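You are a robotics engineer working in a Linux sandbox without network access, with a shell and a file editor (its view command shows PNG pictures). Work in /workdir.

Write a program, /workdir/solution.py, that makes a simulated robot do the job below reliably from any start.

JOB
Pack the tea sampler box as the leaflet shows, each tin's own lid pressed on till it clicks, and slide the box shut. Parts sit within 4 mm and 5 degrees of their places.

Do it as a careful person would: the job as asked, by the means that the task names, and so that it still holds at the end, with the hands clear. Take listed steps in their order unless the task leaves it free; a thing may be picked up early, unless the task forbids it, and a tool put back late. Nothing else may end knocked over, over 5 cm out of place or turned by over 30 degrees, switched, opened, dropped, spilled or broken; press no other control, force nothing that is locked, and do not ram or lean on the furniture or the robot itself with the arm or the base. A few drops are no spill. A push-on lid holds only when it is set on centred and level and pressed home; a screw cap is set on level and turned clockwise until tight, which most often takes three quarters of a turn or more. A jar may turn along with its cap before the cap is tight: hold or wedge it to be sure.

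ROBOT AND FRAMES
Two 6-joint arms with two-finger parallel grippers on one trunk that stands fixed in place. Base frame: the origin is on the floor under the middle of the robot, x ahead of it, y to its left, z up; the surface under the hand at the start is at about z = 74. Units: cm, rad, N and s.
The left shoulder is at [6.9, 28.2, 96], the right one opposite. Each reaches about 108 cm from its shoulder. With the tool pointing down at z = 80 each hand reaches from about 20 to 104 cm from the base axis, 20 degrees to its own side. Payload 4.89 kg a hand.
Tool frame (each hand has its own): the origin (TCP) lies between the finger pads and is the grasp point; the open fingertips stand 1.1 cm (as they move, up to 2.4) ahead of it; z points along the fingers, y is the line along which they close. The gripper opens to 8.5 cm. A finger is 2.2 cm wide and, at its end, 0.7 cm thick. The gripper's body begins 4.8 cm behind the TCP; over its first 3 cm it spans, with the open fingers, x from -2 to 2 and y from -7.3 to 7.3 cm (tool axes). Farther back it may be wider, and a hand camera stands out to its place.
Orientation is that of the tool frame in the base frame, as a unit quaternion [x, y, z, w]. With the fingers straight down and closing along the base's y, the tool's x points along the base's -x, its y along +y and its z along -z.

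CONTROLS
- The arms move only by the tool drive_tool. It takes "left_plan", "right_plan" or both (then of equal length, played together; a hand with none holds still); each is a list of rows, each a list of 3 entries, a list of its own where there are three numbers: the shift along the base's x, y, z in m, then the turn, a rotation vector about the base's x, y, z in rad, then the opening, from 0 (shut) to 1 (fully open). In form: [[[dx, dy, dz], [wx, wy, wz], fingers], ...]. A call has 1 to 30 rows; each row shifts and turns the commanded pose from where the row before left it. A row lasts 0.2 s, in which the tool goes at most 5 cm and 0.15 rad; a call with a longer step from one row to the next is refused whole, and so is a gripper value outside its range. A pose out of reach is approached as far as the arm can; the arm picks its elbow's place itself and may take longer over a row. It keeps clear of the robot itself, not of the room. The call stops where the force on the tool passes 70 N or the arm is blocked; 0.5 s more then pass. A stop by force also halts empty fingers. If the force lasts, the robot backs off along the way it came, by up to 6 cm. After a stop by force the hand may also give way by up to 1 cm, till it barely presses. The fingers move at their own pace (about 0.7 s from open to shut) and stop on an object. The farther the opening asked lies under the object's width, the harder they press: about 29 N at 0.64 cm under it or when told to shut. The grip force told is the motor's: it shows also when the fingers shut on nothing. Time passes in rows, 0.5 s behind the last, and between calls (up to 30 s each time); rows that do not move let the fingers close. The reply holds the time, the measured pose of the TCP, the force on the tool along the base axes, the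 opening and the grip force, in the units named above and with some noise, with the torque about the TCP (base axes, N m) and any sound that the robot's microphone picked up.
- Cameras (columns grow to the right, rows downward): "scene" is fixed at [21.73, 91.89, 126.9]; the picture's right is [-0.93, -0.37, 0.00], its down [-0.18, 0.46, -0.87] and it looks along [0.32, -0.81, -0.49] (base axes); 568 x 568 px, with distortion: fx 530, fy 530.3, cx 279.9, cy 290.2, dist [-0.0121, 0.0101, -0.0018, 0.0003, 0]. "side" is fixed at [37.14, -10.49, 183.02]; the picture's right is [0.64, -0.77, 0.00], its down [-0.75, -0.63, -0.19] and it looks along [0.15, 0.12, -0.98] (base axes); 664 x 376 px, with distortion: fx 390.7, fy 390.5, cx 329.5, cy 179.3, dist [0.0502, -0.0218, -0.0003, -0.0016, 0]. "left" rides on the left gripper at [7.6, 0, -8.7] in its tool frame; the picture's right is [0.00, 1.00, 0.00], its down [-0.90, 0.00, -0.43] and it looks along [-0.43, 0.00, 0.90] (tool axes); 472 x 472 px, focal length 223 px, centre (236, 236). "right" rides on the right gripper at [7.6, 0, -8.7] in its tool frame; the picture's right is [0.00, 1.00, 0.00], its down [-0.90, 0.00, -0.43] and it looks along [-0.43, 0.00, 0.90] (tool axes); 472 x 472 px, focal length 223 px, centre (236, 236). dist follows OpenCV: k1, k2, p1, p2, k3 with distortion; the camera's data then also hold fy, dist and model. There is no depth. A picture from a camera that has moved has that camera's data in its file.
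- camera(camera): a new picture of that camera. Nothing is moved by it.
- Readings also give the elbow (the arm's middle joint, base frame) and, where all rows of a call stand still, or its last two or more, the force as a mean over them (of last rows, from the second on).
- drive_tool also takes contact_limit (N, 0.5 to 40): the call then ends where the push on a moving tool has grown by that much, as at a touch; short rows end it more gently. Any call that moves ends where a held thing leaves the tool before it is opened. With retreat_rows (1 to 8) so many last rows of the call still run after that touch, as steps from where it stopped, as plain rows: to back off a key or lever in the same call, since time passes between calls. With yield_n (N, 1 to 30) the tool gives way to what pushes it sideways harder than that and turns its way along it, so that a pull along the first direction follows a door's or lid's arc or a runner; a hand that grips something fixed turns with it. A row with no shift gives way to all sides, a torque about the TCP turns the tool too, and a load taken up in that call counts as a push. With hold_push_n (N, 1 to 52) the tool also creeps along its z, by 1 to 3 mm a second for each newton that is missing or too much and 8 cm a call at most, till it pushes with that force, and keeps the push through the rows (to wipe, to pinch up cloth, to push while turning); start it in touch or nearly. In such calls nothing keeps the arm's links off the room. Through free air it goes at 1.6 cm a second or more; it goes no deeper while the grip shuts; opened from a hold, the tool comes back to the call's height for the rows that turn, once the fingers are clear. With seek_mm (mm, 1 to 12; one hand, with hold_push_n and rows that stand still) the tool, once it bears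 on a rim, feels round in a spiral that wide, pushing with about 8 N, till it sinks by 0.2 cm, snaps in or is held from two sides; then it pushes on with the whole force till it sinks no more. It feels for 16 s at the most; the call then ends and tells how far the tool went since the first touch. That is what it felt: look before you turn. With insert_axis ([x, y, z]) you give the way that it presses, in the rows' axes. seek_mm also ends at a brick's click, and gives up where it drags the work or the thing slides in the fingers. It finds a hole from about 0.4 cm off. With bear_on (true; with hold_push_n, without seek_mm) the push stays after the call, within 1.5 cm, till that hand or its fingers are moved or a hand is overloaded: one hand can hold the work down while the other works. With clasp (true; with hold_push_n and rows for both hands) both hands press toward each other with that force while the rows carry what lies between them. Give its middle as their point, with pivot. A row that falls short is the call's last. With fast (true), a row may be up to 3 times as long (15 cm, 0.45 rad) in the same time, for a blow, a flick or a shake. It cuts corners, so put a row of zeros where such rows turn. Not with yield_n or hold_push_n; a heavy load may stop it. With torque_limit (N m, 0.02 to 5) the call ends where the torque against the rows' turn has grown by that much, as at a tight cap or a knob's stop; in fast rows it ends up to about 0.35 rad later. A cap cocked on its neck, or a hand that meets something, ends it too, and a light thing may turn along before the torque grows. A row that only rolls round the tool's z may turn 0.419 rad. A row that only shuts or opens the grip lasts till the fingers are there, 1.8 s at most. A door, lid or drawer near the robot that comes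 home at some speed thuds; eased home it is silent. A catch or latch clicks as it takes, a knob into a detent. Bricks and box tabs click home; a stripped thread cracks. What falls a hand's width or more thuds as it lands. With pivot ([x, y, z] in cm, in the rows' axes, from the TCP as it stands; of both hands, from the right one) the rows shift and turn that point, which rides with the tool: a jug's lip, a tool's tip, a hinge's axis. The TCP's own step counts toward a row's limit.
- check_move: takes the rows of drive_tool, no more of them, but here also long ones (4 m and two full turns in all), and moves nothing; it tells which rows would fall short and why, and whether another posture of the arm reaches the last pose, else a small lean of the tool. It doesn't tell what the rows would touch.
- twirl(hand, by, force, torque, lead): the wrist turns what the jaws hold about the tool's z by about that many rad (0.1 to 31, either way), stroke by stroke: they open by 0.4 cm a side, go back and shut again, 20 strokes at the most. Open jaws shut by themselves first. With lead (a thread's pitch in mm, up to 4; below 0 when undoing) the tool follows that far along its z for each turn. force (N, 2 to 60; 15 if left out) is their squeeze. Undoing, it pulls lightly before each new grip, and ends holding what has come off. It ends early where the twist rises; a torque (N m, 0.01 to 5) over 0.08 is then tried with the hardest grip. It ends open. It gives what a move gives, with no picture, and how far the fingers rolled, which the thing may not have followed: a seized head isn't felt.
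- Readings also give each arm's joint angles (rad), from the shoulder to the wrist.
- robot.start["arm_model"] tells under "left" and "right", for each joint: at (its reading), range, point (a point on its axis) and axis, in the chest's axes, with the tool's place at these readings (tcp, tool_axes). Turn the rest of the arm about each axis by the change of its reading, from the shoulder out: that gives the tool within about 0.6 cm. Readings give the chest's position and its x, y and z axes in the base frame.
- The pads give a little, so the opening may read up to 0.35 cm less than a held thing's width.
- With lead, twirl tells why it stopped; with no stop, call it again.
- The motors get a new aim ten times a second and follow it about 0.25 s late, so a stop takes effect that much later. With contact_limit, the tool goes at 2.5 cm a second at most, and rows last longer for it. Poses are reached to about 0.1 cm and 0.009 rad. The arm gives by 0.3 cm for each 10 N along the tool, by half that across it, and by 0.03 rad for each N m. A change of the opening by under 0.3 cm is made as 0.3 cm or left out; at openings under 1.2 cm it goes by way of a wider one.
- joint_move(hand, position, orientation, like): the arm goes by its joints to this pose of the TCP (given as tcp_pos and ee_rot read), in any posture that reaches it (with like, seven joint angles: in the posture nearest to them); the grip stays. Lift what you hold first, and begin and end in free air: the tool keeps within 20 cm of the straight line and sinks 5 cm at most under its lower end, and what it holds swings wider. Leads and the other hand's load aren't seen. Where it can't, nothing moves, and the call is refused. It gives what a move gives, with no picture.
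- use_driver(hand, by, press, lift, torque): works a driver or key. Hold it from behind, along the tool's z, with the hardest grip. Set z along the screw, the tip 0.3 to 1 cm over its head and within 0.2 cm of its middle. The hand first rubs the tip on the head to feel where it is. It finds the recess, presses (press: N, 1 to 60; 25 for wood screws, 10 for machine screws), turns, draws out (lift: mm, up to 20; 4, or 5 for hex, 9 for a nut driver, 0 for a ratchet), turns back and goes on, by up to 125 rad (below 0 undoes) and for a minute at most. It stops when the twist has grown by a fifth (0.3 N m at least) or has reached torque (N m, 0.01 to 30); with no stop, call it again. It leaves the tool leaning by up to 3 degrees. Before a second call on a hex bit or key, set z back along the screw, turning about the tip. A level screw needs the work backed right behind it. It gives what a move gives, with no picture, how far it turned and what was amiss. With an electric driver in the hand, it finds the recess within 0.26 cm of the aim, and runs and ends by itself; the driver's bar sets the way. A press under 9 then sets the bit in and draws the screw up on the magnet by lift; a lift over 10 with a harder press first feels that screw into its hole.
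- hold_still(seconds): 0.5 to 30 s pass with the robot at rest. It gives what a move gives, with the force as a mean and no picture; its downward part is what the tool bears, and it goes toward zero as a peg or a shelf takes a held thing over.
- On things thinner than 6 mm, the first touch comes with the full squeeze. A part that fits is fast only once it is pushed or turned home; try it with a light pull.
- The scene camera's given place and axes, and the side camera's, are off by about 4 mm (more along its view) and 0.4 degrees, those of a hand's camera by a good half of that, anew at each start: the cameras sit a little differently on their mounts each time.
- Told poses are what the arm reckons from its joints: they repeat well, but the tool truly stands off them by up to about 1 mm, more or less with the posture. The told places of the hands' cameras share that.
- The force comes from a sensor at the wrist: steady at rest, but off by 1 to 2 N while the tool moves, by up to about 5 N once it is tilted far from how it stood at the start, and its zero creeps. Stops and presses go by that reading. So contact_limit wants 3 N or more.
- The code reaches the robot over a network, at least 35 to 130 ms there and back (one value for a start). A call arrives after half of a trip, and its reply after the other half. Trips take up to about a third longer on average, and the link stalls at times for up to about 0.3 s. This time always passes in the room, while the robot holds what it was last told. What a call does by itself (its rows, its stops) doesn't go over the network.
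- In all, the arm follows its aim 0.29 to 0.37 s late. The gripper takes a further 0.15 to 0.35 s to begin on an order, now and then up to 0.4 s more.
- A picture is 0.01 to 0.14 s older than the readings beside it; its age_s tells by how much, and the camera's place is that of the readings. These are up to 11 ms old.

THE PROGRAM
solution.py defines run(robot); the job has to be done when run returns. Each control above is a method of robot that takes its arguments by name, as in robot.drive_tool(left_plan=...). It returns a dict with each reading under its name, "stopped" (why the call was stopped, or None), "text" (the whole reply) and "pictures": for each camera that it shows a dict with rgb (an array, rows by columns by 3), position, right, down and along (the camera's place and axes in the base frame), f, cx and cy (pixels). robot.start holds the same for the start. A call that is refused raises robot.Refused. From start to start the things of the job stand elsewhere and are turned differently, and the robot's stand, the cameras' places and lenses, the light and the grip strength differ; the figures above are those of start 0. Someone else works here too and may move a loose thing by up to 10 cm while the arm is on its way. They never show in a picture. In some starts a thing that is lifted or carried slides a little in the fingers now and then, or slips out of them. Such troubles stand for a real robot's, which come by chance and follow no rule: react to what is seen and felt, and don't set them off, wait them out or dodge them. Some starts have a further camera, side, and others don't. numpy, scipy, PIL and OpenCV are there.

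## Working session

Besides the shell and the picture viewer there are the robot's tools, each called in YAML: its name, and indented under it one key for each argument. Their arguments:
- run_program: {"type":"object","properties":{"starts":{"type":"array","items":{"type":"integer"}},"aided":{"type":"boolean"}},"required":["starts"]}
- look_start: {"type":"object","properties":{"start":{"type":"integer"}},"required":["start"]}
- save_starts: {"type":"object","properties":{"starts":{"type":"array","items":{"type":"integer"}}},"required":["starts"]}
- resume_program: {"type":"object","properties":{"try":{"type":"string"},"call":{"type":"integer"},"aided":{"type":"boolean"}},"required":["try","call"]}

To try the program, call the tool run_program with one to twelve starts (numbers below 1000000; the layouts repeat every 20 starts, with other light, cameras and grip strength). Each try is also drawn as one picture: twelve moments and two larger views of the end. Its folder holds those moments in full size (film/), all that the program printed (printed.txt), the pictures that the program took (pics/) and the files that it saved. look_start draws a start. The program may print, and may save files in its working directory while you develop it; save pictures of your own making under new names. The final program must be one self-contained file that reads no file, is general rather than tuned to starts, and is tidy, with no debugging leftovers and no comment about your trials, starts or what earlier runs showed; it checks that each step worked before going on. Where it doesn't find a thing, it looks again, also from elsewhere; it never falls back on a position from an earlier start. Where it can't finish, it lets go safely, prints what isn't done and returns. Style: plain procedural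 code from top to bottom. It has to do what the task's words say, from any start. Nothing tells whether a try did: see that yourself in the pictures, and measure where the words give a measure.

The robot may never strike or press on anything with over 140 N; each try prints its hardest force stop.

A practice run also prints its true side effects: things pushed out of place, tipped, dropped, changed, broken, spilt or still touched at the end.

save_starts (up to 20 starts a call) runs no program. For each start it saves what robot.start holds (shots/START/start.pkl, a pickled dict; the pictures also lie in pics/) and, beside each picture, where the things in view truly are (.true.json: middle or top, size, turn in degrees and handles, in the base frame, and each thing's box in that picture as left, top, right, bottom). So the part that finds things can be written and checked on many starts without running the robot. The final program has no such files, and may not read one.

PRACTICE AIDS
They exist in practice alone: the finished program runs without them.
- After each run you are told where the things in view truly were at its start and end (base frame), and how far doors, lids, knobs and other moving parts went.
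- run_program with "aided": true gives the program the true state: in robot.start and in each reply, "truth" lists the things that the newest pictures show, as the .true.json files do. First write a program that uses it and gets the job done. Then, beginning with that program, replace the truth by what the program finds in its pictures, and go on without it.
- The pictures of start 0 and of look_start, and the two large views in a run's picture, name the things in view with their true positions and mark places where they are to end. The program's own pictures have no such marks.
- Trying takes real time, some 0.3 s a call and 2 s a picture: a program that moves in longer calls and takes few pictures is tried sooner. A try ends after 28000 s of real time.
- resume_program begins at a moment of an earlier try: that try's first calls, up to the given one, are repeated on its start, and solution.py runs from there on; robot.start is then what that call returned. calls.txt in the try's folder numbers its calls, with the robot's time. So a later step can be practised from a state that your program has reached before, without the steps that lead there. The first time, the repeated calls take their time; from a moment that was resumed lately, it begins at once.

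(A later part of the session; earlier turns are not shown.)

```bash
cd /workdir && cat src/a_head.py src/b_geom.py src/c_arm.py
```

```text
"""Packs the tea sampler box in the leaflet's order: dividers, tins, their lids ("caps"), scoop, sliding lid.

Lengths are in cm, angles in degrees, poses are 4 x 4 matrices. Everything is located by matching the parts' edges
in the pictures of the hand cameras. Each part is measured again in the fingers and checked once it is in the box.
"""
from functools import cache
from itertools import cycle, product
from operator import itemgetter
from types import SimpleNamespace

import cv2
import numpy as np
from scipy.ndimage import gaussian_filter, maximum_filter
from scipy.optimize import linear_sum_assignment
from scipy.spatial import ConvexHull
from scipy.spatial.transform import Rotation

HANDS = ("left", "right")
SIDE, OTHER = {"left": 1, "right": -1}, {"left": "right", "right": "left"}
SHOULDER, ARM_OFFSET, ARM_LENGTH, WRIST_OFFSET, WRIST_LENGTH = (6.0, 42.0, 96.0), 13.4, 81.7, 10.0, 24.2
LEAST_SPAN, LEAST_RADIUS, FULL_OPENING = 16.0, 21.0, 8.53
MOUNT_SPREAD = [0.3, 0.3, 0.4, 0.004, 0.004, 0.004]
WORK_AREA = (24, 100, -54, 64)

# The box's frame lies on the table under its middle; x points to the end where the lid slides in.
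FLOOR, LEDGE, RIM, BOX_END = 0.6, 5.2, 6.2, 11.7
LONG_SEAT, SHORT_SEATS, SCOOP_SEAT, LID_SEAT = -1.7, (-5.3, 0.5, 6.3), 9.2, 0.2
CELLS = {"rooibos": (-8.2, 2.9), "blue pea": (-8.2, -2.9), "mint": (-2.4, 2.9), "fennel": (-2.4, -2.9),
         "hibiscus": (3.4, 2.9), "cacao": (3.4, -2.9)}
DIVIDER_HEIGHT, LONG_HALF, SHORT_HALF, LID_HALF = 3.6, 9.15, 5.55, 11.5
TIN_HEIGHT, CAP_HEIGHT, CAP_SEAT = 3.9, 1.2, 3.63
CLEAR_HEIGHT = RIM + 1.4

# How far a packed part may be from its seat (a third more if it can't be bettered): sideways, in height, tilt and yaw.
TOLERANCES = {"long": (0.3, 0.3, 4, 3), "short": (0.3, 0.3, 4, 3), "tin": (0.65, 0.3, 4, 180), "cap": (0.4, 0.65, 12, 180),
              "scoop": (0.3, 0.3, 5, 3.5), "lid": (0.25, 0.3, 3, 3)}

# How much the fingers open to let go of a part in the box, and the room they want round them, if need be less and less.
RELEASES = {"long": 1.2, "short": 1.2, "tin": 0.45, "cap": 0.36, "scoop": 0.52, "lid": 0.45}
CLEARANCES = (0.02, -0.15, -0.35)

# Colours as log(red / green) and log(blue / green), with the table as grey. A tin is known by its tea.
COLOURS = {"rooibos tin": (0.48, -0.21), "blue pea tin": (-0.03, 0.12), "mint tin": (-0.09, -0.34),
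           "fennel tin": (0.03, -0.34), "hibiscus tin": (0.42, 0.13), "cacao tin": (0.21, -0.09),
           "rooibos cap": (0.55, -0.92), "blue pea cap": (-0.5, 0.54), "mint cap": (-0.48, -0.4),
           "fennel cap": (0.14, -1.27), "hibiscus cap": (0.95, -0.05), "cacao cap": (0.33, -0.24)}
LIGHT_WOOD, DARK_WOOD = (0.24, -0.35), (0.22, -0.13)
DIVIDERS = ("long divider", "first short divider", "second short divider", "third short divider")
ORDER = (*DIVIDERS, *COLOURS, "scoop", "sliding lid")


class Trouble(Exception):
    """A step that did not work."""


# ---------------------------------------------------------------- geometry

def frame(x=0.0, y=0.0, z=0.0, yaw=0.0, pitch=0.0, roll=0.0):
    pose = np.eye(4)
    pose[:3, :3] = Rotation.from_euler("ZYX", [yaw, pitch, roll], degrees=True).as_matrix()
    pose[:3, 3] = x, y, z
    return pose


def nudge(step):
    """The pose for a shift and a rotation vector (rad)."""
    pose = np.eye(4)
    pose[:3, :3] = cv2.Rodrigues(np.asarray(step[3:6], float))[0]
    pose[:3, 3] = step[:3]
    return pose


def inverse(pose):
    return np.linalg.inv(pose)


def apply(pose, points):
    return np.asarray(points, float) @ pose[:3, :3].T + pose[:3, 3]


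def raised(pose, height):
    return frame(z=height) @ pose


def wrap(angle):
    return (angle + 180.0) % 360.0 - 180.0


def yaw_of(pose):
    return np.degrees(np.arctan2(pose[1, 0], pose[0, 0]))


def tilt_of(pose):
    return np.degrees(np.arccos(np.clip(pose[2, 2], -1, 1)))


def unit(vectors):
    return vectors / (np.linalg.norm(vectors, axis=-1, keepdims=True) + 1e-9)


def twist(a, b):
    """The shift and the rotation vector from pose a to pose b, along a's axes."""
    step = inverse(a) @ b
    return np.r_[step[:3, 3], Rotation.from_matrix(step[:3, :3]).as_rotvec()]


def apart(a, b):
    return np.linalg.norm(a[:2, 3] - b[:2, 3])


DOWN = frame(pitch=180.0)


def tool_at(x, y, z, yaw=0.0):
    """The tool pointing down; its camera looks towards yaw."""
    return frame(x, y, z, yaw) @ DOWN


def heading(tool):
    """The tool's yaw, as it would be if it were swung straight back to point down."""
    _, _, z, w = Rotation.from_matrix((tool @ DOWN)[:3, :3]).as_quat()
    return wrap(2 * np.degrees(np.arctan2(z, w)))


def backed(tool, distance):
    return tool @ frame(z=-distance)


def tip_length(width):
    """How far the fingertips stand ahead of the TCP at this opening."""
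    return float(np.interp(width, [0.0, 1.5, 3.0, 4.85, 6.5, FULL_OPENING], [2.40, 2.43, 2.36, 2.14, 1.77, 1.1]))


# ---------------------------------------------------------------- shapes: edges to look for, blocks that they fill

ANY_STEP, DARK_ON_LEFT, THIN_LINE = 0, 1, 2


def line(a, b, count):
    """Edges are rows of a point, a direction and how the edge looks."""
    a, b = np.array(a, float), np.array(b, float)
    points = a + np.outer((np.arange(count) + 0.5) / count, b - a)
    return np.hstack([points, np.tile([*unit(b - a), ANY_STEP], (count, 1))])


def circle(radius, z, count, x=0.0, y=0.0, look=ANY_STEP):
    cos, sin = np.cos(np.arange(count) * 2 * np.pi / count), np.sin(np.arange(count) * 2 * np.pi / count)
    return np.stack(np.broadcast_arrays(x + radius * cos, y + radius * sin, z, -sin, cos, 0.0, look), 1)


def mirrored(*edges):
    """The edges and their mirror images in y."""
    edges = np.vstack(edges)
    return np.vstack([edges, edges * [1, -1, 1, 1, -1, 1, 1]])


def rectangle(x0, x1, half, z, cut=0.2):
    side = [(x0, half - cut), (x0 + cut, half), (x1 - cut, half), (x1, half - cut)]
    corners = side + [(x, -y) for x, y in side[::-1]]
    return np.vstack([line((*a, z), (*b, z), max(1, int(2 * np.hypot(b[0] - a[0], b[1] - a[1]))))
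                      for a, b in zip(corners, corners[1:] + corners[:1])])


def shape(edges, blocks, outline=False):
    """Blocks are rows of x0, x1, y0, y1, z0, z1. With outline, only steps against what lies behind the thing count."""
    return SimpleNamespace(edges=np.vstack(edges), blocks=np.array(blocks, float), outline=outline)


def corners_of(thing):
    return thing.blocks[:, list(product((0, 1), (2, 3), (4, 5)))].reshape(-1, 3)


def boxed(thing):
    """The same shape with one block around all of it."""
    return shape([thing.edges], [np.c_[corners_of(thing).min(0), corners_of(thing).max(0)].ravel()])


def box_shape(spots):
    edges = [mirrored(line((-11.5, 6.38, RIM), (11.5, 6.38, RIM), 44), line((-11.1, 5.6, RIM), (10.7, 5.6, RIM), 30),
                      line((11.68, 6.38, 0.5), (11.68, 6.38, 6), 8), line((-11.68, 6.38, 0.5), (-11.68, 6.38, 6), 8),
                      line((11.68, 6.1, RIM), (11.68, 6.3, RIM), 6)),
             line((-11.68, -6.2, RIM), (-11.68, 6.2, RIM), 30), line((-11.3, -5.4, RIM), (-11.3, 5.4, RIM), 12),
             line((11.68, -5.8, 5.18), (11.68, 5.8, 5.18), 30), line((10.9, -5.4, 5.18), (10.9, 5.4, 5.18), 18)]
    edges += [circle(2.1, 0.67, 28, *CELLS[name]) for name in spots]
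    blocks = [(-11.7, 11.7, 5.6, 6.4, 0, RIM), (-11.7, 11.7, -6.4, -5.6, 0, RIM), (10.9, 11.7, -6.4, 6.4, 0, LEDGE),
              (-11.7, -10.9, -6.4, 6.4, 0, LEDGE), (-11.7, -11.3, -6.4, 6.4, 0, RIM), (-11.7, 11.7, -6.4, 6.4, 0, FLOOR)]
    return shape(edges, blocks)


def divider_shape(half, slots=()):
    """A standing divider as seen from above. The frame lies at the middle of the lower edge."""
    top = DIVIDER_HEIGHT
    ends = [-half] + [slot + side for slot in slots for side in (-0.25, 0.25)] + [half]
    edges = [line((x, -0.13, top), (x, 0.13, top), 4) for x in ends]
    edges += [line((x, -0.13, 0), (x, 0.13, 0), 2) for x in (-half, half)]
    edges += [mirrored(line((a + 0.1, 0.2, top), (b - 0.1, 0.2, top), int(2 * (b - a))))
              for a, b in zip(ends[::2], ends[1::2])]
    edges += [mirrored(line((x, 0.2, 0.3), (x, 0.2, top - 0.3), 5)) for x in (-half, half)]
    return shape(edges, [(-half, half, -0.2, 0.2, 0, top)])


def board_shape(half, slots, open_side):
    """A divider as seen from any side; its slots open at the height open_side."""
    top = DIVIDER_HEIGHT
    edges = [line((-half, 0.2, z), (half, 0.2, z), int(3 * half)) for z in (0, top)]
    edges += [line((x, 0.2, 0.2), (x, 0.2, top - 0.2), 8) for x in (-half, half)]
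    edges += [line((slot + side, 0.2, top / 2), (slot + side, 0.2, open_side), 6) for slot in slots for side in (-0.25, 0.25)]
    return shape([mirrored(*edges)], [(-half, half, -0.2, 0.2, 0, top)])


def rack_place(name):
    """Where a divider stands in the rack, whose frame lies on the table under the long one."""
    return frame(0, -4.0 * DIVIDERS.index(name), FLOOR)


def rack_shape(names):
    """The rack with the named dividers in it."""
    edges = [rectangle(-5.0, 5.0, 7.75, FLOOR)[::2] - [0, 6, 0, 0, 0, 0, 0]]
    edges += [line((x, -13.7, 1.75), (x, 1.7, 1.75), 12) for x in (-4.5, -3.0, 3.0, 4.5)]
    blocks = [(-5, 5, -13.75, 1.75, 0, FLOOR), (3, 4.5, -13.75, 1.75, 0, 1.75), (-4.5, -3, -13.75, 1.75, 0, 1.75)]
    for name in names:
        divider, shift = LONG if name == DIVIDERS[0] else SHORT, rack_place(name)[:3, 3]
        edges.append(divider.edges + [*shift, 0, 0, 0, 0])
        blocks.append(divider.blocks[0] + shift.repeat(2))
    return shape(edges, blocks)


def round_blocks(radius, low, high):
    return [(-x, x, -y, y, low, high) for x, y in circle(radius, 0, 32)[1:8, :2]]


def marks(radius, z, painted):
    """A ring of points that are painted (1) or not (-1)."""
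    return np.c_[circle(radius, z, 12)[:, :3], np.full(12, painted)]


def patch(xs, ys, zs):
    """A grid of points that show the part's colour."""
    return np.array(list(product(xs, ys, zs, [1])), float)


def gripper_blocks(width):
    """What the gripper hides from its own camera."""
    inner, outer, tip = width / 2 - 0.25, width / 2 + 1.5, tip_length(width)
    return np.array([(-1.25, 1.25, inner, outer, -4, tip + 0.1), (-1.25, 1.25, -outer, -inner, -4, tip + 0.1),
                     (-2.0, 2.0, inner - 1, 8, -9, tip - 3.6), (-2.0, 2.0, -8, 1 - inner, -9, tip - 3.6),
                     (-4.0, 2.6, -8, 8, -9, -4.6)])


@cache
def hand_shape(width):
    """Points along the outside of the fingers, the gripper's body, its camera and the wrist, and their blocks."""
    y, tip = width / 2, tip_length(width)
    finger = [(1.1, y, tip), (1.1, y + 0.65, tip), (1.1, y + 0.65, tip - 3.7), (1.1, y, tip - 3.7), (1.1, y, tip)]
    back = [(0.73, y + 1.3, tip - 0.65), (0.73, y + 1.3, tip - 3), (1.8, y + 2.2, tip - 4.4), (2.0, 7.3, -4.8),
            (2.0, 7.3, -7.8), (4.0, 4.0, -14.0), (6.0, 6.0, -24.0)]
    ways = [*zip(finger, finger[1:]), *zip(back, back[1:]), ((11.0, 3, -9.0), (7.0, 3, -6.5))]
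    ways += [((x, y, z), (0, y, z)) for x, y, z in (finger[0], finger[1], back[0], (2.0, 2.0, -4.8), (11.0, 0, -9.0))]
    edges = mirrored(*[line(a, b, 6) for a, b in ways], *[line(a, np.add(a, 1e-3), 1) for a, _ in ways])
    edges = np.vstack([edges, (edges * [-1, 1, 1, -1, 1, 1, 1])[edges[:, 0] < 6.5]])
    blocks = [(-1.1, 1.1, y, y + 1.3, -4.8, tip), (-1.8, 1.8, 0, y + 2.4, -4.8, tip - 3.7), (-2, 2, 0, 7.3, -7.8, -4.8),
              (-4.5, 4.5, 0, 4.5, -24, -7.8), (2, 11, 0, 3, -12, -6.5)]
    return shape([edges], blocks + [(x0, x1, -y1, -y0, z0, z1) for x0, x1, y0, y1, z0, z1 in blocks])


LONG_SLOTS = [seat - LONG_SEAT for seat in SHORT_SEATS]
EMPTY_BOX, FILLED_BOX = box_shape([name for name in CELLS if name != "cacao"]), box_shape([])
LONG, SHORT = divider_shape(LONG_HALF, LONG_SLOTS), divider_shape(SHORT_HALF)
LONG_BOARD, SHORT_BOARD = board_shape(LONG_HALF, LONG_SLOTS, DIVIDER_HEIGHT), board_shape(SHORT_HALF, [0], 0)
RACK = rack_shape([])
TIN = shape([circle(1.93, TIN_HEIGHT, 40, look=DARK_ON_LEFT)], round_blocks(2.3, 0, 3.05) + round_blocks(2.1, 3.0, 3.85))
WHOLE_TIN = shape([TIN.edges] + [circle(2.3, z, 28) for z in (0.1, 0.8, 2.1, 3.05)] + [circle(2.12, 3.85, 28)], TIN.blocks)
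CAP = shape([circle(2.42, 1.12, 40), circle(2.42, 0, 40), circle(2.0, CAP_HEIGHT, 40, look=THIN_LINE)],
            round_blocks(2.42, 0, 1.12), outline=True)
WHOLE_CAP = shape([CAP.edges, circle(2.2, 0, 40)], CAP.blocks)
PAINT = {"tin": np.vstack([marks(1.5, 0, 1), marks(2.3, 0.45, 1), marks(2.3, 1.45, -1), marks(2.3, 2.6, 1),
                           marks(2.15, 3.5, -1), marks(1.1, 3.85, 1)]),
         "cap": np.vstack([marks(1.6, 0, 1), marks(1.6, CAP_HEIGHT, 1), marks(2.42, 0.6, 1)]),
         "long": patch(np.linspace(-8.2, 8.2, 9), (-0.2, 0.2), (0.9, 2.7)),
         "short": patch(np.linspace(-4.7, 4.7, 8), (-0.2, 0.2), (0.9, 2.7)),
         "scoop": np.vstack([patch((-4, -2.4, -0.8), (-0.68, 0.68), [0.9]), patch((-4, -2.4, -0.8), [0], (0.4, 1.35)),
                             patch((1.2, 2.5, 3.9), (-1.3, 1.3), [1.0]), patch((1.2, 2.5, 3.9), [0], (0.0, 1.8))]),
         "lid": np.vstack([patch((7, 9), (-4, 0, 4), (0, 0.4)), patch((-9, -3, 3), (-5.45, 5.45), (0, 0.4))])}
SCOOP = shape([rectangle(0.3, 4.8, 1.3, 1.8, 0.6), rectangle(0.7, 4.55, 1.0, 1.8, 0.4),
               mirrored(line((-4.6, 0.68, 1.35), (0.1, 0.68, 1.35), 10), line((-4.6, 0.68, 0.4), (0.1, 0.68, 0.4), 10)),
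               line((-4.75, -0.5, 1.35), (-4.75, 0.5, 1.35), 3), line((-4.75, -0.5, 0.4), (-4.75, 0.5, 0.4), 3)],
              [(-4.75, 0.3, -0.68, 0.68, 0.4, 1.35), (0.6, 4.5, 1.0, 1.3, 0, 1.8), (0.6, 4.5, -1.3, -1.0, 0, 1.8),
               (0.6, 4.5, -1.3, 1.3, 0, 0.35)])
WHOLE_SCOOP = shape([rectangle(0.3, 4.8, 1.3, 1.7, 0.6), rectangle(0.35, 4.75, 1.25, 0.3, 0.6),
                     rectangle(0.7, 4.55, 1.0, 1.8, 0.4) * [1, 1, 1, -1, -1, -1, 0] + [0, 0, 0, 0, 0, 0, DARK_ON_LEFT],
                     *[rectangle(-4.75, 0.3, 0.68, z) for z in (0.4, 1.35)]],
                    [SCOOP.blocks[0], (0.6, 4.5, -1.25, 1.25, 0.3, 1.7), (0.35, 4.75, -0.7, 0.7, 0.3, 1.7)], outline=True)
SLIDER = shape([rectangle(-11.5, 11.5, 5.9, z) for z in (0.0, 0.4)] + [rectangle(-10.4, 6.0, 5.0, z) for z in (0.0, 0.4)]
               + [rectangle(10.2, 11.5, 5.3, 1.75)],
               [(-11.5, 11.5, 5.0, 5.9, 0, 0.4), (-11.5, 11.5, -5.9, -5.0, 0, 0.4), (-11.5, -10.4, -5.9, 5.9, 0, 0.4),
                (6.0, 11.5, -5.9, 5.9, 0, 0.4), (10.2, 11.5, -5.3, 5.3, 0, 1.75)], outline=True)
LEAFLET = shape([line((0.2, -20.8, 0.25), (0.2, 20.8, 0.25), 60), mirrored(line((0, 20.9, 0.1), (11.5, 20.9, 16.4), 30))],
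                [(12, 22, -20, 20, 0, 1)])
LEAFLET_ROOM = shape([LEAFLET.edges], [(0.7 * z - margin, 22, -20.9 - margin, 20.9 + margin, z, z + 1)
                                       for z, margin in enumerate(np.minimum(0.2 * np.arange(28), 0.6))])
OPEN_PADS = mirrored(line((1.1, 4.22, 0.70), (1.1, 4.80, 0.70), 5), line((0.8, 4.11, 0.69), (-0.5, 4.11, 0.69), 6),
< truncated lines 302-320 >
...for x in places]
    pinches += [((x, 0, height), (0, 1, 0), 0.4) for x in (0.6 - half, *places[1::2], half - 0.6) for height in (0.6, 3.0)]
    if is_long:
        return part_of("long", LONG, LONG_BOARD, (0, 0, 1.8), [tool_at(0, 0, z, yaw) for yaw in (0, 180)], 0.4,
                       [frame(LONG_SEAT, 0, FLOOR)], [0], pinches)
    seats = [frame(SHORT_SEATS[DIVIDERS.index(name) - 1], 0, FLOOR, yaw) for yaw in (90, -90)]
    return part_of("short", SHORT, SHORT_BOARD, (0, 0, 1.8), [tool_at(-1.7, 0, z)], 0.4, seats, [0, 180], pinches)


def round_part(name):
    """Fingers reach into a corner cell only slantwise and set off towards the middle of the box."""
    (x, y), kind, spins = CELLS[name[:-4]], name[-3:], range(0, 360, 15)
    top, depths, width, z = (TIN_HEIGHT, (0.85, 0.24), 4.35, FLOOR) if kind == "tin" else (CAP_HEIGHT, (0.72, 0.45), 4.85, CAP_SEAT)
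    shift, yaws, seats = 0.0, [0], [frame(x, y, z, yaw) for yaw in (90, -90)]
    if x < SHORT_SEATS[0]:
        shift, yaws, seats = 0.75, [0, 180], [frame(x, y, z, -47 * np.sign(y))]
    holds = [tool_at(shift, 0, top - depth + tip_length(width), yaw) for depth in depths for yaw in yaws]
    across = circle(1, 0, 24)[:12, :3]
    if kind == "tin":
        pinches = [((0, 0, height), way, 4.6) for way in across for height in (0.1, 0.6, 1.5, 2.5)]
        pinches += [((1.7 * a, 1.7 * b, TIN_HEIGHT / 2), (0, 0, 1), TIN_HEIGHT) for a, b, _ in circle(1, 0, 12)[:, :3]]
        return part_of(kind, TIN, WHOLE_TIN, (0, 0, 1.55), holds, width, seats, spins, pinches)
    pinches = [((0, 0, 0.6), way, width) for way in across]
    pinches += [((1.9 * a, 1.9 * b, 0.6), (0, 0, 1), CAP_HEIGHT) for a, b, _ in circle(1, 0, 12)[:, :3]]
    return part_of(kind, CAP, WHOLE_CAP, (0, 0, 0.6), holds, width, seats, spins, pinches)


PARTS = {name: divider_part(name) for name in DIVIDERS} | {name: round_part(name) for name in COLOURS}
PARTS["scoop"] = part_of("scoop", SCOOP, WHOLE_SCOOP, (0, 0, 0.9),
                         [tool_at(2.55, -1.15, 1.0 + tip_length(0.3), yaw) for yaw in (0, 180)], 0.35,
                         [frame(SCOOP_SEAT, 0, FLOOR, -90)], [0],
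                         [((x, 0, 0.85), way, width) for x in (-3.8, -2.4, -1.2) for way, width in (((0, 1, 0), 1.45), ((0, 0, 1), 1.2))]
                         + [((2.55, 0, 0.9), (0, 1, 0), 2.6), ((2.55, 0, 0.9), (0, 0, 1), 1.8)])
PARTS["sliding lid"] = part_of("lid", SLIDER, SLIDER, (0, 0, 0.2),
                               [tool_at(10.85, 0, 0.55 + tip_length(1.3), yaw) for yaw in (90, -90)], 1.35,
                               [frame(LID_SEAT, 0, LEDGE)], [0],
                               [((10.85, y, 1.2), (1, 0, 0), 1.35) for y in (-4, 0, 4)]
                               + [((x, y, 0.2), (0, 0, 1), 0.4) for x in (-10.9, 0, 8) for y in (-5.3, 5.3)])


# ---------------------------------------------------------------- moving

def tool_pose(job, hand):
    pose = frame(*job.now[hand + "_tcp_pos"])
    pose[:3, :3] = Rotation.from_quat(job.now[hand + "_ee_rot"]).as_matrix()
    return pose


def opening(job, hand):
    return job.now[hand + "_gripper_width"]


def posture(hand, tool):
    """The angle of the arm's last joint, which turns 175 degrees either way, and the arm's leeway: it must not reach
    too far or too near, nor point the tool along the elbow's axis, where the wrist locks."""
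    wrist = backed(tool, WRIST_LENGTH)[:3, 3] - np.multiply(SHOULDER, (1, SIDE[hand], 1))
    azimuth = np.arctan2(wrist[1], wrist[0]) + SIDE[hand] * np.arcsin(min(1.0, ARM_OFFSET / np.hypot(*wrist[:2])))
    normal = np.array([-np.sin(azimuth), np.cos(azimuth), 0])
    ahead, bend = unit(np.cross(tool[:3, 2], normal)), np.linalg.norm(np.cross(tool[:3, 2], normal))
    span = np.linalg.norm(np.cross(wrist - WRIST_OFFSET * ahead, normal))
    other = wrist[:2] + (0, SIDE[hand] * (2 * SHOULDER[1] - 6))
    near = min(span - LEAST_SPAN, np.hypot(*wrist[:2]) - LEAST_RADIUS, np.hypot(*other) - LEAST_RADIUS - 7)
    return np.degrees(np.arctan2(-ahead @ tool[:3, 1], -ahead @ tool[:3, 0])), min(ARM_LENGTH - span, 4 * near, 40 * (bend - 0.38))


def wrist_angle(hand, tool):
    return posture(hand, tool)[0]


def within_reach(hand, tool):
    angle, spare = posture(hand, tool)
    return abs(angle) < 171.5 and spare > 1.5


def way(hand, a, b, shares):
    """Poses on the straight way from a to b, turning the way round that the wrist can."""
    yaw, turn = heading(a), wrap(heading(b) - heading(a))
    turn += 360.0 * round((wrist_angle(hand, b) - wrist_angle(hand, a) - turn) / 360.0)
    first, last = (np.r_[pose[:3, 3], difference(tool_at(0, 0, 0, heading(pose)), pose)[1]] for pose in (a, b))
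    return [nudge(first + share * (last - first)) @ tool_at(0, 0, 0, yaw + share * turn) for share in shares]


def difference(a, b):
    """The shift (cm) and the turn (rad) from pose a to pose b, along the base's axes."""
    return b[:3, 3] - a[:3, 3], Rotation.from_matrix(b[:3, :3] @ a[:3, :3].T).as_rotvec()


def stretch(hand, a, b, step):
    """Poses, one a row, from a to b; long ways begin and end slowly."""
    poses = way(hand, a, b, np.linspace(0, 1, 9))
    turn = 8 * max(np.linalg.norm(turn) for _, turn in map(difference, poses, poses[1:]))
    count = max(1, int(np.ceil(max(np.linalg.norm(b[:3, 3] - a[:3, 3]) / step, turn / 0.14))))
    speeds = [0.5] + [1.0] * (count - 1) + [0.5] if count > 2 and step > 1 else [1.0] * count
    return way(hand, a, b, np.cumsum(speeds) / sum(speeds))


def route(job, hand, goals, step):
    poses = [job.aim[hand]]
    for goal in goals:
        if not np.allclose(goal, poses[-1]):
            poses += stretch(hand, poses[-1], goal, step)
    return poses[1:] or poses


def rows_along(job, hand, chain):
    return {hand + "_plan": [[(shift / 100).tolist(), turn.tolist(), job.fingers[hand] / FULL_OPENING]
                             for shift, turn in map(difference, chain, chain[1:])]}


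def can_come_in(job, hand, tool):
    """Asks the robot whether the hand can come to this pose along its fingers."""
    chain = way(hand, job.aim[hand], backed(tool, 11.0), np.linspace(0, 1, 12)) + [tool]
    return "every row is in reach" in job.robot.check_move(**rows_along(job, hand, chain))["text"]


def play(job, hand, poses, **options):
    """Drives a hand through the poses. Returns why it stopped, or None."""
    for first in range(0, len(poses), 30):
        chain = [job.aim[hand]] + poses[first:first + 30]
        job.now = job.robot.drive_tool(**rows_along(job, hand, chain), **options)
        stopped = job.now["stopped"]
        job.clicked |= "snap" in str(job.now.get("heard"))
        job.aim[hand] = halted_aim(chain, tool_pose(job, hand)) if stopped else chain[-1]
        grip = job.grips[hand]
        if grip and ("left the tool" in str(stopped) or opening(job, hand) < max(grip.width - 0.5, 0.4 * grip.width)):
            job.aim[hand] = tool_pose(job, hand)
            job.grips[hand], job.loose[grip.name] = None, job.aim[hand] @ grip.pose
            raise Trouble(f"the {grip.name} slipped out of the fingers")
        if "left the tool" in str(stopped):
            ahead = first + int(np.argmin([np.linalg.norm(twist(job.aim[hand], pose)) for pose in chain[1:]]))
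            return play(job, hand, route(job, hand, [poses[ahead]], 1.5) + poses[ahead + 1:], **options)
        if stopped:
            return stopped
    return None


def halted_aim(poses, reached):
    """Where on its rows the commanded pose was left by a stop."""
    fine = [a @ nudge(share * twist(a, b)) for a, b in zip(poses, poses[1:]) for share in np.linspace(0, 1, 21)]
    gaps = [np.linalg.norm(np.concatenate(difference(pose, reached)) * [1, 1, 1, 5, 5, 5]) for pose in fine]
    return fine[int(np.argmin(gaps))] if min(gaps) < 0.3 else reached


def move(job, hand, *goals, step=4.0):
    """Through free air; the hand has to arrive."""
    for _ in range(3):
        stopped = play(job, hand, route(job, hand, goals, step))
        if stopped:
            raise Trouble(f"the {hand} hand was stopped: {stopped}")
        shift, turn = difference(tool_pose(job, hand), goals[-1])
        if np.linalg.norm(shift) < 0.3 and np.linalg.norm(turn) < 0.02:
            return
        rest(job, hand)
        job.aim[hand], goals = tool_pose(job, hand), goals[-1:]
    raise Trouble(f"the {hand} hand cannot reach its goal")


def rest(job, hand):
    play(job, hand, [job.aim[hand]])


def settle(job, hand, goal, within=0.04):
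    """Ends a move in free air by taking out what the joints' dead band leaves."""
    move(job, hand, goal, step=2.0)
    for _ in range(4):
        shift = goal[:3, 3] - tool_pose(job, hand)[:3, 3]
        if np.linalg.norm(shift[:2]) < within:
            break
        play(job, hand, [frame(*(0.6 * shift)) @ job.aim[hand]])
        job.aim[hand] = frame(*(-0.3 * shift)) @ job.aim[hand]


def feel(job, hand, *goals, limit=4.0, step=0.4):
    """Moves gently until it touches something. Returns how far it then is from the last goal, else zero."""
    if play(job, hand, route(job, hand, goals, step), contact_limit=limit):
        return float(np.linalg.norm(tool_pose(job, hand)[:3, 3] - goals[-1][:3, 3]))
    return 0.0


def set_fingers(job, hand, width):
    job.fingers[hand] = float(np.clip(width, 0.0, FULL_OPENING))
    play(job, hand, [job.aim[hand]] * 3)
    return opening(job, hand)


def let_go(job, hand, more=0.5):
    """Opens the fingers a little and draws back along them."""
    grip, job.grips[hand] = job.grips[hand], None
    if grip:
        job.loose[grip.name] = tool_pose(job, hand) @ grip.pose
    set_fingers(job, hand, opening(job, hand) + more)
    play(job, hand, route(job, hand, [backed(job.aim[hand], 5.0)], 1.5))


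def things(job, but=None):
    """The poses and shapes of all that is known to be on the table."""
    found = [(job.box, FILLED_BOX), (job.rack, RACK), (job.leaflet, LEAFLET_ROOM)]
    found += [(pose, PARTS[name].seen) for name, pose in job.loose.items() if name != but]
    found += [(job.box @ pose, PARTS[name].seen) for name, pose in job.packed.items() if name != but]
    return [(pose, thing) for pose, thing in found if pose is not None]


def gaps(points, others, enough=3.0):
    """Each point's distance, up to enough, from the things; below zero inside one."""
    least = np.full(len(points), enough)
    for pose, thing in others:
        low, high = thing.blocks[:, 0::2], thing.blocks[:, 1::2]
        local = (points - pose[:3, 3]) @ pose[:3, :3]
        near = ((local > low.min(0) - enough) & (local < high.max(0) + enough)).all(1)
        outside = np.maximum(low - local[near, None], local[near, None] - high)
        distances = np.linalg.norm(np.maximum(outside, 0), axis=2) + np.minimum(outside.max(2), 0)
        least[near] = np.minimum(least[near], distances.min(1))
    return least


def gap(points, others, enough=3.0):
    return gaps(points, others, enough).min()


def leaflet_gap(job, points):
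    return gap(points, [] if job.leaflet is None else [(job.leaflet, LEAFLET_ROOM)])


def inland(job, points):
    """How far points lie within the outline of all that stood on the table at first, where there is surely table."""
    return -(points[:, :2] @ job.ground[:, :2].T + job.ground[:, 2]).max(1)


def bulk(job, hand):
    """Points of the hand and of what it holds, in the tool's frame."""
    grip, points = job.grips[hand], hand_shape(job.fingers[hand]).edges[::3, :3]
    return np.vstack([points, apply(grip.pose, corners_of(PARTS[grip.name].seen))]) if grip else points


def detour(job, grip, start, end):
    """A corner for the way from start to end that keeps the carried part from passing over the box and other parts."""
    offset = apply(grip.pose, PARTS[grip.name].middle)
    first, last = apply(start, offset), apply(end, offset)
    others = np.array([pose[:2, 3] for pose in job.loose.values() if pose is not None] + [(0, 0)])

    def cost(corner):
        points = np.vstack([np.linspace(first, corner, 20), np.linspace(corner, last, 20)])
        over_parts = np.linalg.norm(points[:, None, :2] - others, axis=2).min(1) < 5.0
        over_walls = (np.abs(apply(inverse(job.box), points)[:, :2]) < (14.0, 8.7)).all(1)
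        weights = 1 + 3 * over_parts + 6 * over_walls + 3 * np.maximum(0.0, 6.0 - inland(job, points))
        blocked = leaflet_gap(job, points - (0, 0, 3)) < 3.0
        return weights[1:] @ np.linalg.norm(np.diff(points, axis=0), axis=1) + 1000 * blocked

    corners = [(first + last) / 2] + [last + point for radius in (7, 11, 16) for point in circle(radius, 0, 24)[:, :3]]
    corner = min(corners, key=cost)
    before, after = np.linalg.norm(corner - first), np.linalg.norm(last - corner)
    pose = way(grip.hand, start, end, [before / (before + after + 1e-6)])[0]
    return frame(*(corner - apply(pose, offset))[:2]) @ pose


def untangle(job, hand):
    """If the wrist has flipped over, takes the arm back to the posture in which it began."""
    if job.now[hand + "_joint angles"][5] < 0.2:
        job.now = job.robot.joint_move(hand=hand, position=[45.0, SIDE[hand] * 35.0, job.table[hand] + 35.0],
                                       orientation=[0.0, 1.0, 0.0, 0.0], like=job.robot.start[hand + "_joint angles"])
        job.aim[hand] = tool_pose(job, hand)


def travel(job, hand, goal):
    """Up, across above the things on the table and clear of the leaflet, and down."""
    untangle(job, hand)
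    points, grip = bulk(job, hand), job.grips[hand]
    for height in job.table[hand] + (CLEAR_HEIGHT if grip else CLEAR_HEIGHT + 3) + np.arange(0, 24, 3):
        start, end = (raised(pose, max(0.0, height - apply(pose, points)[:, 2].min())) for pose in (job.aim[hand], goal))
        goals = [start, detour(job, grip, start, end), end] if grip else [start, end]
        swept = np.vstack([apply(pose, points) for a, b in zip(goals, goals[1:]) for pose in way(hand, a, b, np.linspace(0, 1, 9))])
        sag = max(0.0, height - 0.3 - swept[:, 2].min())
        if leaflet_gap(job, swept + (0, 0, sag)) > 1.3:
            break
    move(job, hand, *[raised(pose, sag) for pose in goals], goal, step=3.0 if grip else 4.5)


def park(job, hand, busy=np.eye(4)):
    """Takes a hand out of the way; further ahead if the other one will be busy near its usual place."""
    usual, further = (tool_at(x, SIDE[hand] * y, job.table[hand] + 32.0) for x, y in ((36, 48), (70, 54)))
    goal = usual if apart(usual, busy) > 30 else further
    if apart(job.aim[hand], goal) > 1:
        travel(job, hand, goal)


def take_on(job, hand, place):
    """Gives the work at a place to this hand."""
    park(job, OTHER[hand], place)
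    job.worker = hand
    return hand


def hand_cost(job, hand, place):
    """Favours the hand on that side of the table and the one that is at work already."""
    return max(0.0, -SIDE[hand] * place[1, 3] - 6) / 12 + 0.4 * (hand != job.worker)


def hand_for(job, place):
    return take_on(job, "left" if place[1, 3] > 0 else "right", place)
```

```bash
cd /workdir && cat src/f_grip.py
```

```text
# ---------------------------------------------------------------- picking up

def strain(hand, tool):
    """Grows as the wrist and the arm come near to their limits and as the tool leans."""
    angle, spare = posture(hand, tool)
    return max(0.0, abs(angle) - 145) / 10 + abs(angle) / 2000 + max(0.0, 10 - spare) / 4 + tilt_of(tool @ DOWN) / 100


def tried_before(job, hand, tool):
    """Grows with each grasp that this hand has missed at that place, the more the more alike it was."""
    steps = [twist(missed, tool) for missed in job.misses[hand]]
    return sum(0.5 + (np.linalg.norm(step[3:]) < 0.4) for step in steps if np.linalg.norm(step[:3]) < 3.0)


def ease_of(job, hand, name, tool, width, clearance):
    """How easily the hand takes a part of this width at this pose, and the opening to come with. None if it can't."""
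    others, own = things(job, name), [(job.loose[name], PARTS[name].seen)]
    shut = apply(tool, hand_shape(width).edges[:, :3])
    if (tilt_of(tool @ DOWN) > 50 or not within_reach(hand, tool) or shut[:, 2].min() < job.table[hand] + 0.03
            or gap(shut, others, 0.1) < clearance):
        return None
    choices, trouble = [], strain(hand, tool) + tried_before(job, hand, tool)
    for wide in (width + 1.5, width + 1.0, width + 0.5):
        points = apply(tool, hand_shape(wide).edges[:, :3])
        room, play_room = gap(points - 0.3 * tool[:3, 2], others, 1.5), gap(points, own, 1.0)
        if play_room > 0.1 and room > clearance:
            choices.append((min(room, play_room) + 0.3 * room - trouble, wide))
        if room > play_room > 0.5:
            break
    return max(choices, default=None)


def best_seat(job, hand, name, hold):
    """The seat that is easiest to reach with this hold, and what it costs."""
    def cost(seat):
        tool = job.box @ seat @ hold
        room = leaflet_gap(job, apply(tool, hand_shape(FULL_OPENING).edges[::3, :3]))
        return strain(hand, tool) + max(0.0, 1.5 - room) + 100 * (not within_reach(hand, tool))

    seat = min(PARTS[name].seats, key=cost)
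    return seat, cost(seat) + 2.0 * (hold[2, 3] - PARTS[name].holds[0][2, 3])


def choose_hold(job, name, clearance):
    """The easiest way to take a part so that it can be put in: the hand, the part's spin, the hold and the opening."""
    part, choices = PARTS[name], []
    place = job.box @ frame(30.0) if part.kind == "lid" else job.loose[name]
    for hand, hold in product(HANDS, part.holds):
        cost = best_seat(job, hand, name, hold)[1] + hand_cost(job, hand, place)
        for spin in part.spins if cost < 100 else ():
            tool = job.loose[name] @ frame(yaw=spin) @ hold
            ease = ease_of(job, hand, name, tool, part.width, clearance)
            if ease and tried_before(job, hand, tool) < 2.0:
                choices.append((ease[0] - cost, hand, frame(yaw=spin), hold, ease[1]))
    return max(choices, key=itemgetter(0))[1:] if choices else None


def spot(job, hand, name, level):
    """Measures a part that stands at this level, close to where it was seen last."""
    view, part, pose = take(job, hand), PARTS[name], job.loose[name]
    pose = frame(*pose[:2, 3], job.table[hand] + level, yaw_of(pose))
    offsets = [frame(x, y) for x, y in ((0.4, 0), (-0.4, 0), (0, 0.4), (0, -0.4))] + [frame(yaw=180)] * (part.kind == "long")
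    pose, support = fit_widely(job, [view], part.seen, pose, [0.5, 0.5, 0, 0, 0, 0.05 * (name not in COLOURS)], offsets,
                               [(job.box, FILLED_BOX)])
    if support < 0.6:
        raise Trouble(f"the {name} is not where it was")
    turned = abs(wrap(yaw_of(pose) - yaw_of(job.loose[name]))) > 90
    job.loose[name] = pose
    return turned


def grasp(job, hand, name, hold, width):
    """Closes the fingers on a part, coming in along them. The pads centre it and turn it flat against themselves."""
    goal = job.loose[name] @ hold
    job.misses[hand].append(goal)
    if not feel(job, hand, backed(goal, 2.0), limit=6.0, step=0.5):
        settle(job, hand, backed(goal, 2.0), 0.08)
        feel(job, hand, goal, limit=5.0)
    x, _, z, _, pitch, _ = twist(tool_pose(job, hand), goal)
    if np.hypot(x, z) < 0.3:
        wide, found = job.fingers[hand], set_fingers(job, hand, width - 0.8)
        if abs(found - width + 0.05) < 0.3 and found > 0.4 * width:
            del job.loose[name], job.misses[hand][-1]
            job.grips[hand] = SimpleNamespace(name=name, hand=hand, width=found, pose=nudge([x, 0, z, 0, pitch, 0]) @ inverse(hold))
            return job.grips[hand]
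        set_fingers(job, hand, wide)
    play(job, hand, route(job, hand, [backed(goal, 5.0)], 1.5))
    raise Trouble(f"the fingers missed the {name}")


def fetch(job, name):
    """Takes a part. Returns the grip if it can be put in from that, else None."""
    for clearance in CLEARANCES:
        if choice := choose_hold(job, name, clearance):
            return fetch_upright(job, name, *choice)
        ways = {hand: pinches for hand in HANDS if (pinches := pinches_on(job, hand, name, clearance))}
        ease = max((pinches[0][0] for pinches in ways.values()), default=-9.0)
        may_drag = clearance == CLEARANCES[0] and job.drags.count(name) < 3 and not over_box(job, job.loose[name])
        if ease < 0 and may_drag and (plan := plan_drag(job, name, ease + 0.5)):
            return drag(job, name, *plan)
        if ways:
            return fetch_askew(job, name, ways)
    raise Trouble(f"the fingers cannot get at the {name}")


def plan_drag(job, name, least):
    """How to drag a part to where it can be taken with more than this ease: the hand, the tool's pose and the shift."""
    pose, others, hand_points = job.loose[name], things(job, name), hand_shape(0.0).edges[:, :3]
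    hand, points = "left" if pose[1, 3] > 0 else "right", apply(pose, PARTS[name].whole.edges[:, :3])
    tools = [tool_at(*apply(pose, PARTS[name].middle)[:2], points[:, 2].max() + tip_length(0), yaw) for yaw in range(0, 360, 30)]
    points, plans = points + (0, 0, 0.25), []
    for direction in circle(1, 0, 12)[:, :3]:
        rooms = [gap(points + distance * direction, others) for distance in np.arange(0, 5, 0.25)]
        free = 0.25 * np.argmax(np.r_[rooms, -9] < min(rooms[0], 0.0) - 0.05) - 0.25
        for shift in (frame(*(share * free * direction)) for share in (0.5, 0.9) if free > 0.4):
            job.loose[name] = shift @ pose
            for ease, *_ in pinches_on(job, hand, name, CLEARANCES[0])[:1]:
                for tool in tools:
                    room = min(gap(apply(end, hand_points), others, 0.5) for end in (tool, shift @ tool))
                    if ease > least and room > 0.05 and within_reach(hand, tool):
                        plans.append((ease + room - strain(hand, tool), hand, tool, shift))
    job.loose[name] = pose
    return max(plans, key=itemgetter(0))[1:] if plans else None


def drag(job, name, hand, tool, shift):
    """Presses on a part with the shut fingers and drags it along."""
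    job.fingers[take_on(job, hand, tool)] = 0.0
    job.drags.append(name)
    travel(job, hand, backed(tool, 6.0))
    if feel(job, hand, backed(tool, -3.0)):
        play(job, hand, [backed(job.aim[hand], -0.2)])
        feel(job, hand, shift @ job.aim[hand], limit=15.0, step=0.25)
        job.loose[name] = shift @ job.loose[name]
    play(job, hand, route(job, hand, [backed(job.aim[hand], 6.0)], 1.5))
    job.lost.add(name)


def fetch_upright(job, name, hand, spin, hold, wide):
    part, pose = PARTS[name], job.loose[name]
    take_on(job, hand, pose)
    job.loose[name], job.fingers[hand], level = pose @ spin, wide, FLOOR * (name in DIVIDERS)
    travel(job, hand, backed(job.loose[name] @ hold, 6.0))
    if tilt_of(pose) < 4 and abs(pose[2, 3] - job.table[hand] - level) < 0.3 and not over_box(job, pose):
        if spot(job, hand, name, level):
            return fetch(job, name)
    grip = grasp(job, hand, name, hold, part.width)
    if name in DIVIDERS:
        feel(job, hand, backed(job.aim[hand], 1.6), limit=10.0)
    return grip


def pinches_on(job, hand, name, clearance):
    """All ways to take a part as it lies, the easiest first, as their ease, the hold, the width and the opening."""
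    pose, found = job.loose[name], []
    for (point, axis, width), sign in product(PARTS[name].pinches, (1, -1)):
        across = sign * pose[:3, :3] @ axis
        if abs(across[2]) < 0.75:
            down, upright = unit(across[2] * across - (0, 0, 1)), frame(*apply(pose, point))
            upright[:3, :3] = np.c_[np.cross(across, down), across, down]
            for swing, depth in product((0, -20, 20, -40, 40), (0.14, 0.4, 0.9)):
                tool = backed(upright @ frame(pitch=swing), tip_length(width) - depth)
                ease = ease_of(job, hand, name, tool, width, clearance)
                if ease:
                    found.append((ease[0] + depth, inverse(pose) @ tool, width, ease[1]))
    return sorted(found, key=lambda pinch: -pinch[0])


def free_spot(job, name, hands, xs=range(42, 90, 2)):
    """A place on the table with room around it, in easy reach of these hands."""
    others = [(pose, boxed(thing)) for pose, thing in things(job, name)]
    spots = np.array([(x, y, job.box[2, 3] + 1) for x in xs for y in range(-44, 45, 2)])
    spare = np.array([min(posture(hand, tool_at(x, y, z + 15))[1] for hand in hands) for x, y, z in spots])
    room = np.minimum(gaps(spots, others, 11.0), inland(job, spots) + 4)
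    return spots[np.argmax(room - np.maximum(0.0, 14 - spare) / 2 - 0.02 * np.abs(spots[:, 1]))]


def meeting_poses(giver, name, pinch, hold, point):
    """Where a part may be passed on above a point: both tools lean alike, each from its own side, their cameras high."""
    across = SIDE[giver] * unit(hold[:3, 2] - pinch[:3, 2])
    up = 0.1 * (pinch[:3, 0] + hold[:3, 0]) - pinch[:3, 2] - hold[:3, 2]
    up, turn = unit(up - (up @ across) * across), np.eye(4)
    turn[:3, :3] = np.cross(across, up), across, up
    lean = max(tilt_of(turn @ tool @ DOWN) for tool in (pinch, hold))
    height = point[2] + CLEAR_HEIGHT + 2 + max(0.0, lean - 50) / 3
    return [frame(*point[:2], height, yaw) @ turn @ frame(*-PARTS[name].middle) for yaw in range(-45, 46, 15)]


def plan_handover(job, giver, name, pinches):
    """The best pinch from which the other hand can take over, with that hand's hold, its spin and the meeting pose."""
    part, taker, point, plans = PARTS[name], OTHER[giver], free_spot(job, name, HANDS, (54, 56)), []
    taking = hand_shape(part.width + 1.8)
    holds = [(hold, best_seat(job, taker, name, hold)[1]) for hold in part.holds if hold[2, 3] == part.holds[0][2, 3]]
    for pinch, (hold, cost), spin in product(pinches[:80], holds, part.spins):
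        ease, first, width, _ = pinch
        second, giving = frame(yaw=spin) @ hold, hand_shape(width + 1.0)
        if first[:3, 2] @ second[:3, 2] < 0.6:
            room = min(gap(apply(second, taking.edges[::2, :3]), [(first, giving)], 1.5),
                       gap(apply(first, giving.edges[::2, :3]), [(second, taking)], 1.5))
            for meeting in meeting_poses(giver, name, first, second, point) if room > 0.3 else ():
                tools = {giver: meeting @ first, taker: meeting @ second}
                if all(map(within_reach, tools, tools.values())):
                    strains = sum(map(strain, tools, tools.values()))
                    plans.append((ease + room - cost - strains, tools, pinch, hold, frame(yaw=spin), meeting))
    for hand in HANDS:
        park(job, hand)
    for _, tools, *plan in sorted(plans, key=itemgetter(0), reverse=True)[:200:4]:
        if all(can_come_in(job, hand, tool) for hand, tool in tools.items()):
            return plan
    return None


def fetch_askew(job, name, ways):
    """Takes a part as it lies. If it is turned over, it is passed to the other hand the right way round, and that
    hand's grip is returned; else it is set down where it can be taken better."""
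    pose = job.loose[name]
    giver = take_on(job, max(ways, key=lambda hand: ways[hand][0][0] - hand_cost(job, hand, pose)), pose)
    taker, plan = OTHER[giver], tilt_of(pose) > 10 and plan_handover(job, giver, name, ways[giver])
    _, first, width, job.fingers[giver] = plan[0] if plan else ways[giver][0]
    travel(job, giver, backed(pose @ first, 8.0))
    given = grasp(job, giver, name, first, width)
    feel(job, giver, backed(job.aim[giver], 1.5), limit=10.0)
    if not plan:
        free_hands(job)
        return None
    _, hold, spin, meeting = plan
    travel(job, giver, meeting @ inverse(given.pose))
    job.loose[name], job.fingers[taker] = tool_pose(job, giver) @ given.pose @ spin, PARTS[name].width + 1.8
    travel(job, taker, backed(job.loose[name] @ hold, 8.0))
    grip = grasp(job, taker, name, hold, PARTS[name].width)
    job.grips[giver] = None
    let_go(job, giver, 1.0)
    move(job, giver, backed(job.aim[giver], 6.0))
    take_on(job, taker, meeting)
    return grip


def carry_aside(job, hand):
    """Brings what the hand holds to just above a free place on the table, turned so that it is easy to take again."""
    grip, tool = job.grips[hand], job.aim[hand]
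    if tilt_of(tool @ DOWN) > 52:
        tool = tool_at(*tool[:3, 3], heading(tool))
    middle = apply(tool @ grip.pose, PARTS[grip.name].middle)
    place = frame(*free_spot(job, grip.name, [hand])[:2], job.table[hand] - apply(tool, bulk(job, hand))[:, 2].min())

    def cost(goal):
        job.loose[grip.name] = goal @ grip.pose
        room = gap(apply(goal @ grip.pose, PARTS[grip.name].whole.edges[:, :3]), things(job, grip.name), 1.5)
        return strain(hand, goal) + (choose_hold(job, grip.name, CLEARANCES[0]) is None) - 2 * room

    goal = min((place @ frame(yaw=yaw) @ frame(*-middle[:2]) @ tool for yaw in range(0, 360, 30)), key=cost)
    del job.loose[grip.name]
    travel(job, take_on(job, hand, place), raised(goal, 2.0))


def free_hands(job):
    """Sets down what the hands hold."""
    for hand in HANDS:
        if job.grips[hand]:
            attempt(job, carry_aside, hand)
        if job.grips[hand]:
            feel(job, hand, raised(job.aim[hand], job.table[hand] - apply(job.aim[hand], bulk(job, hand))[:, 2].min()))
            let_go(job, hand, 1.0)
```

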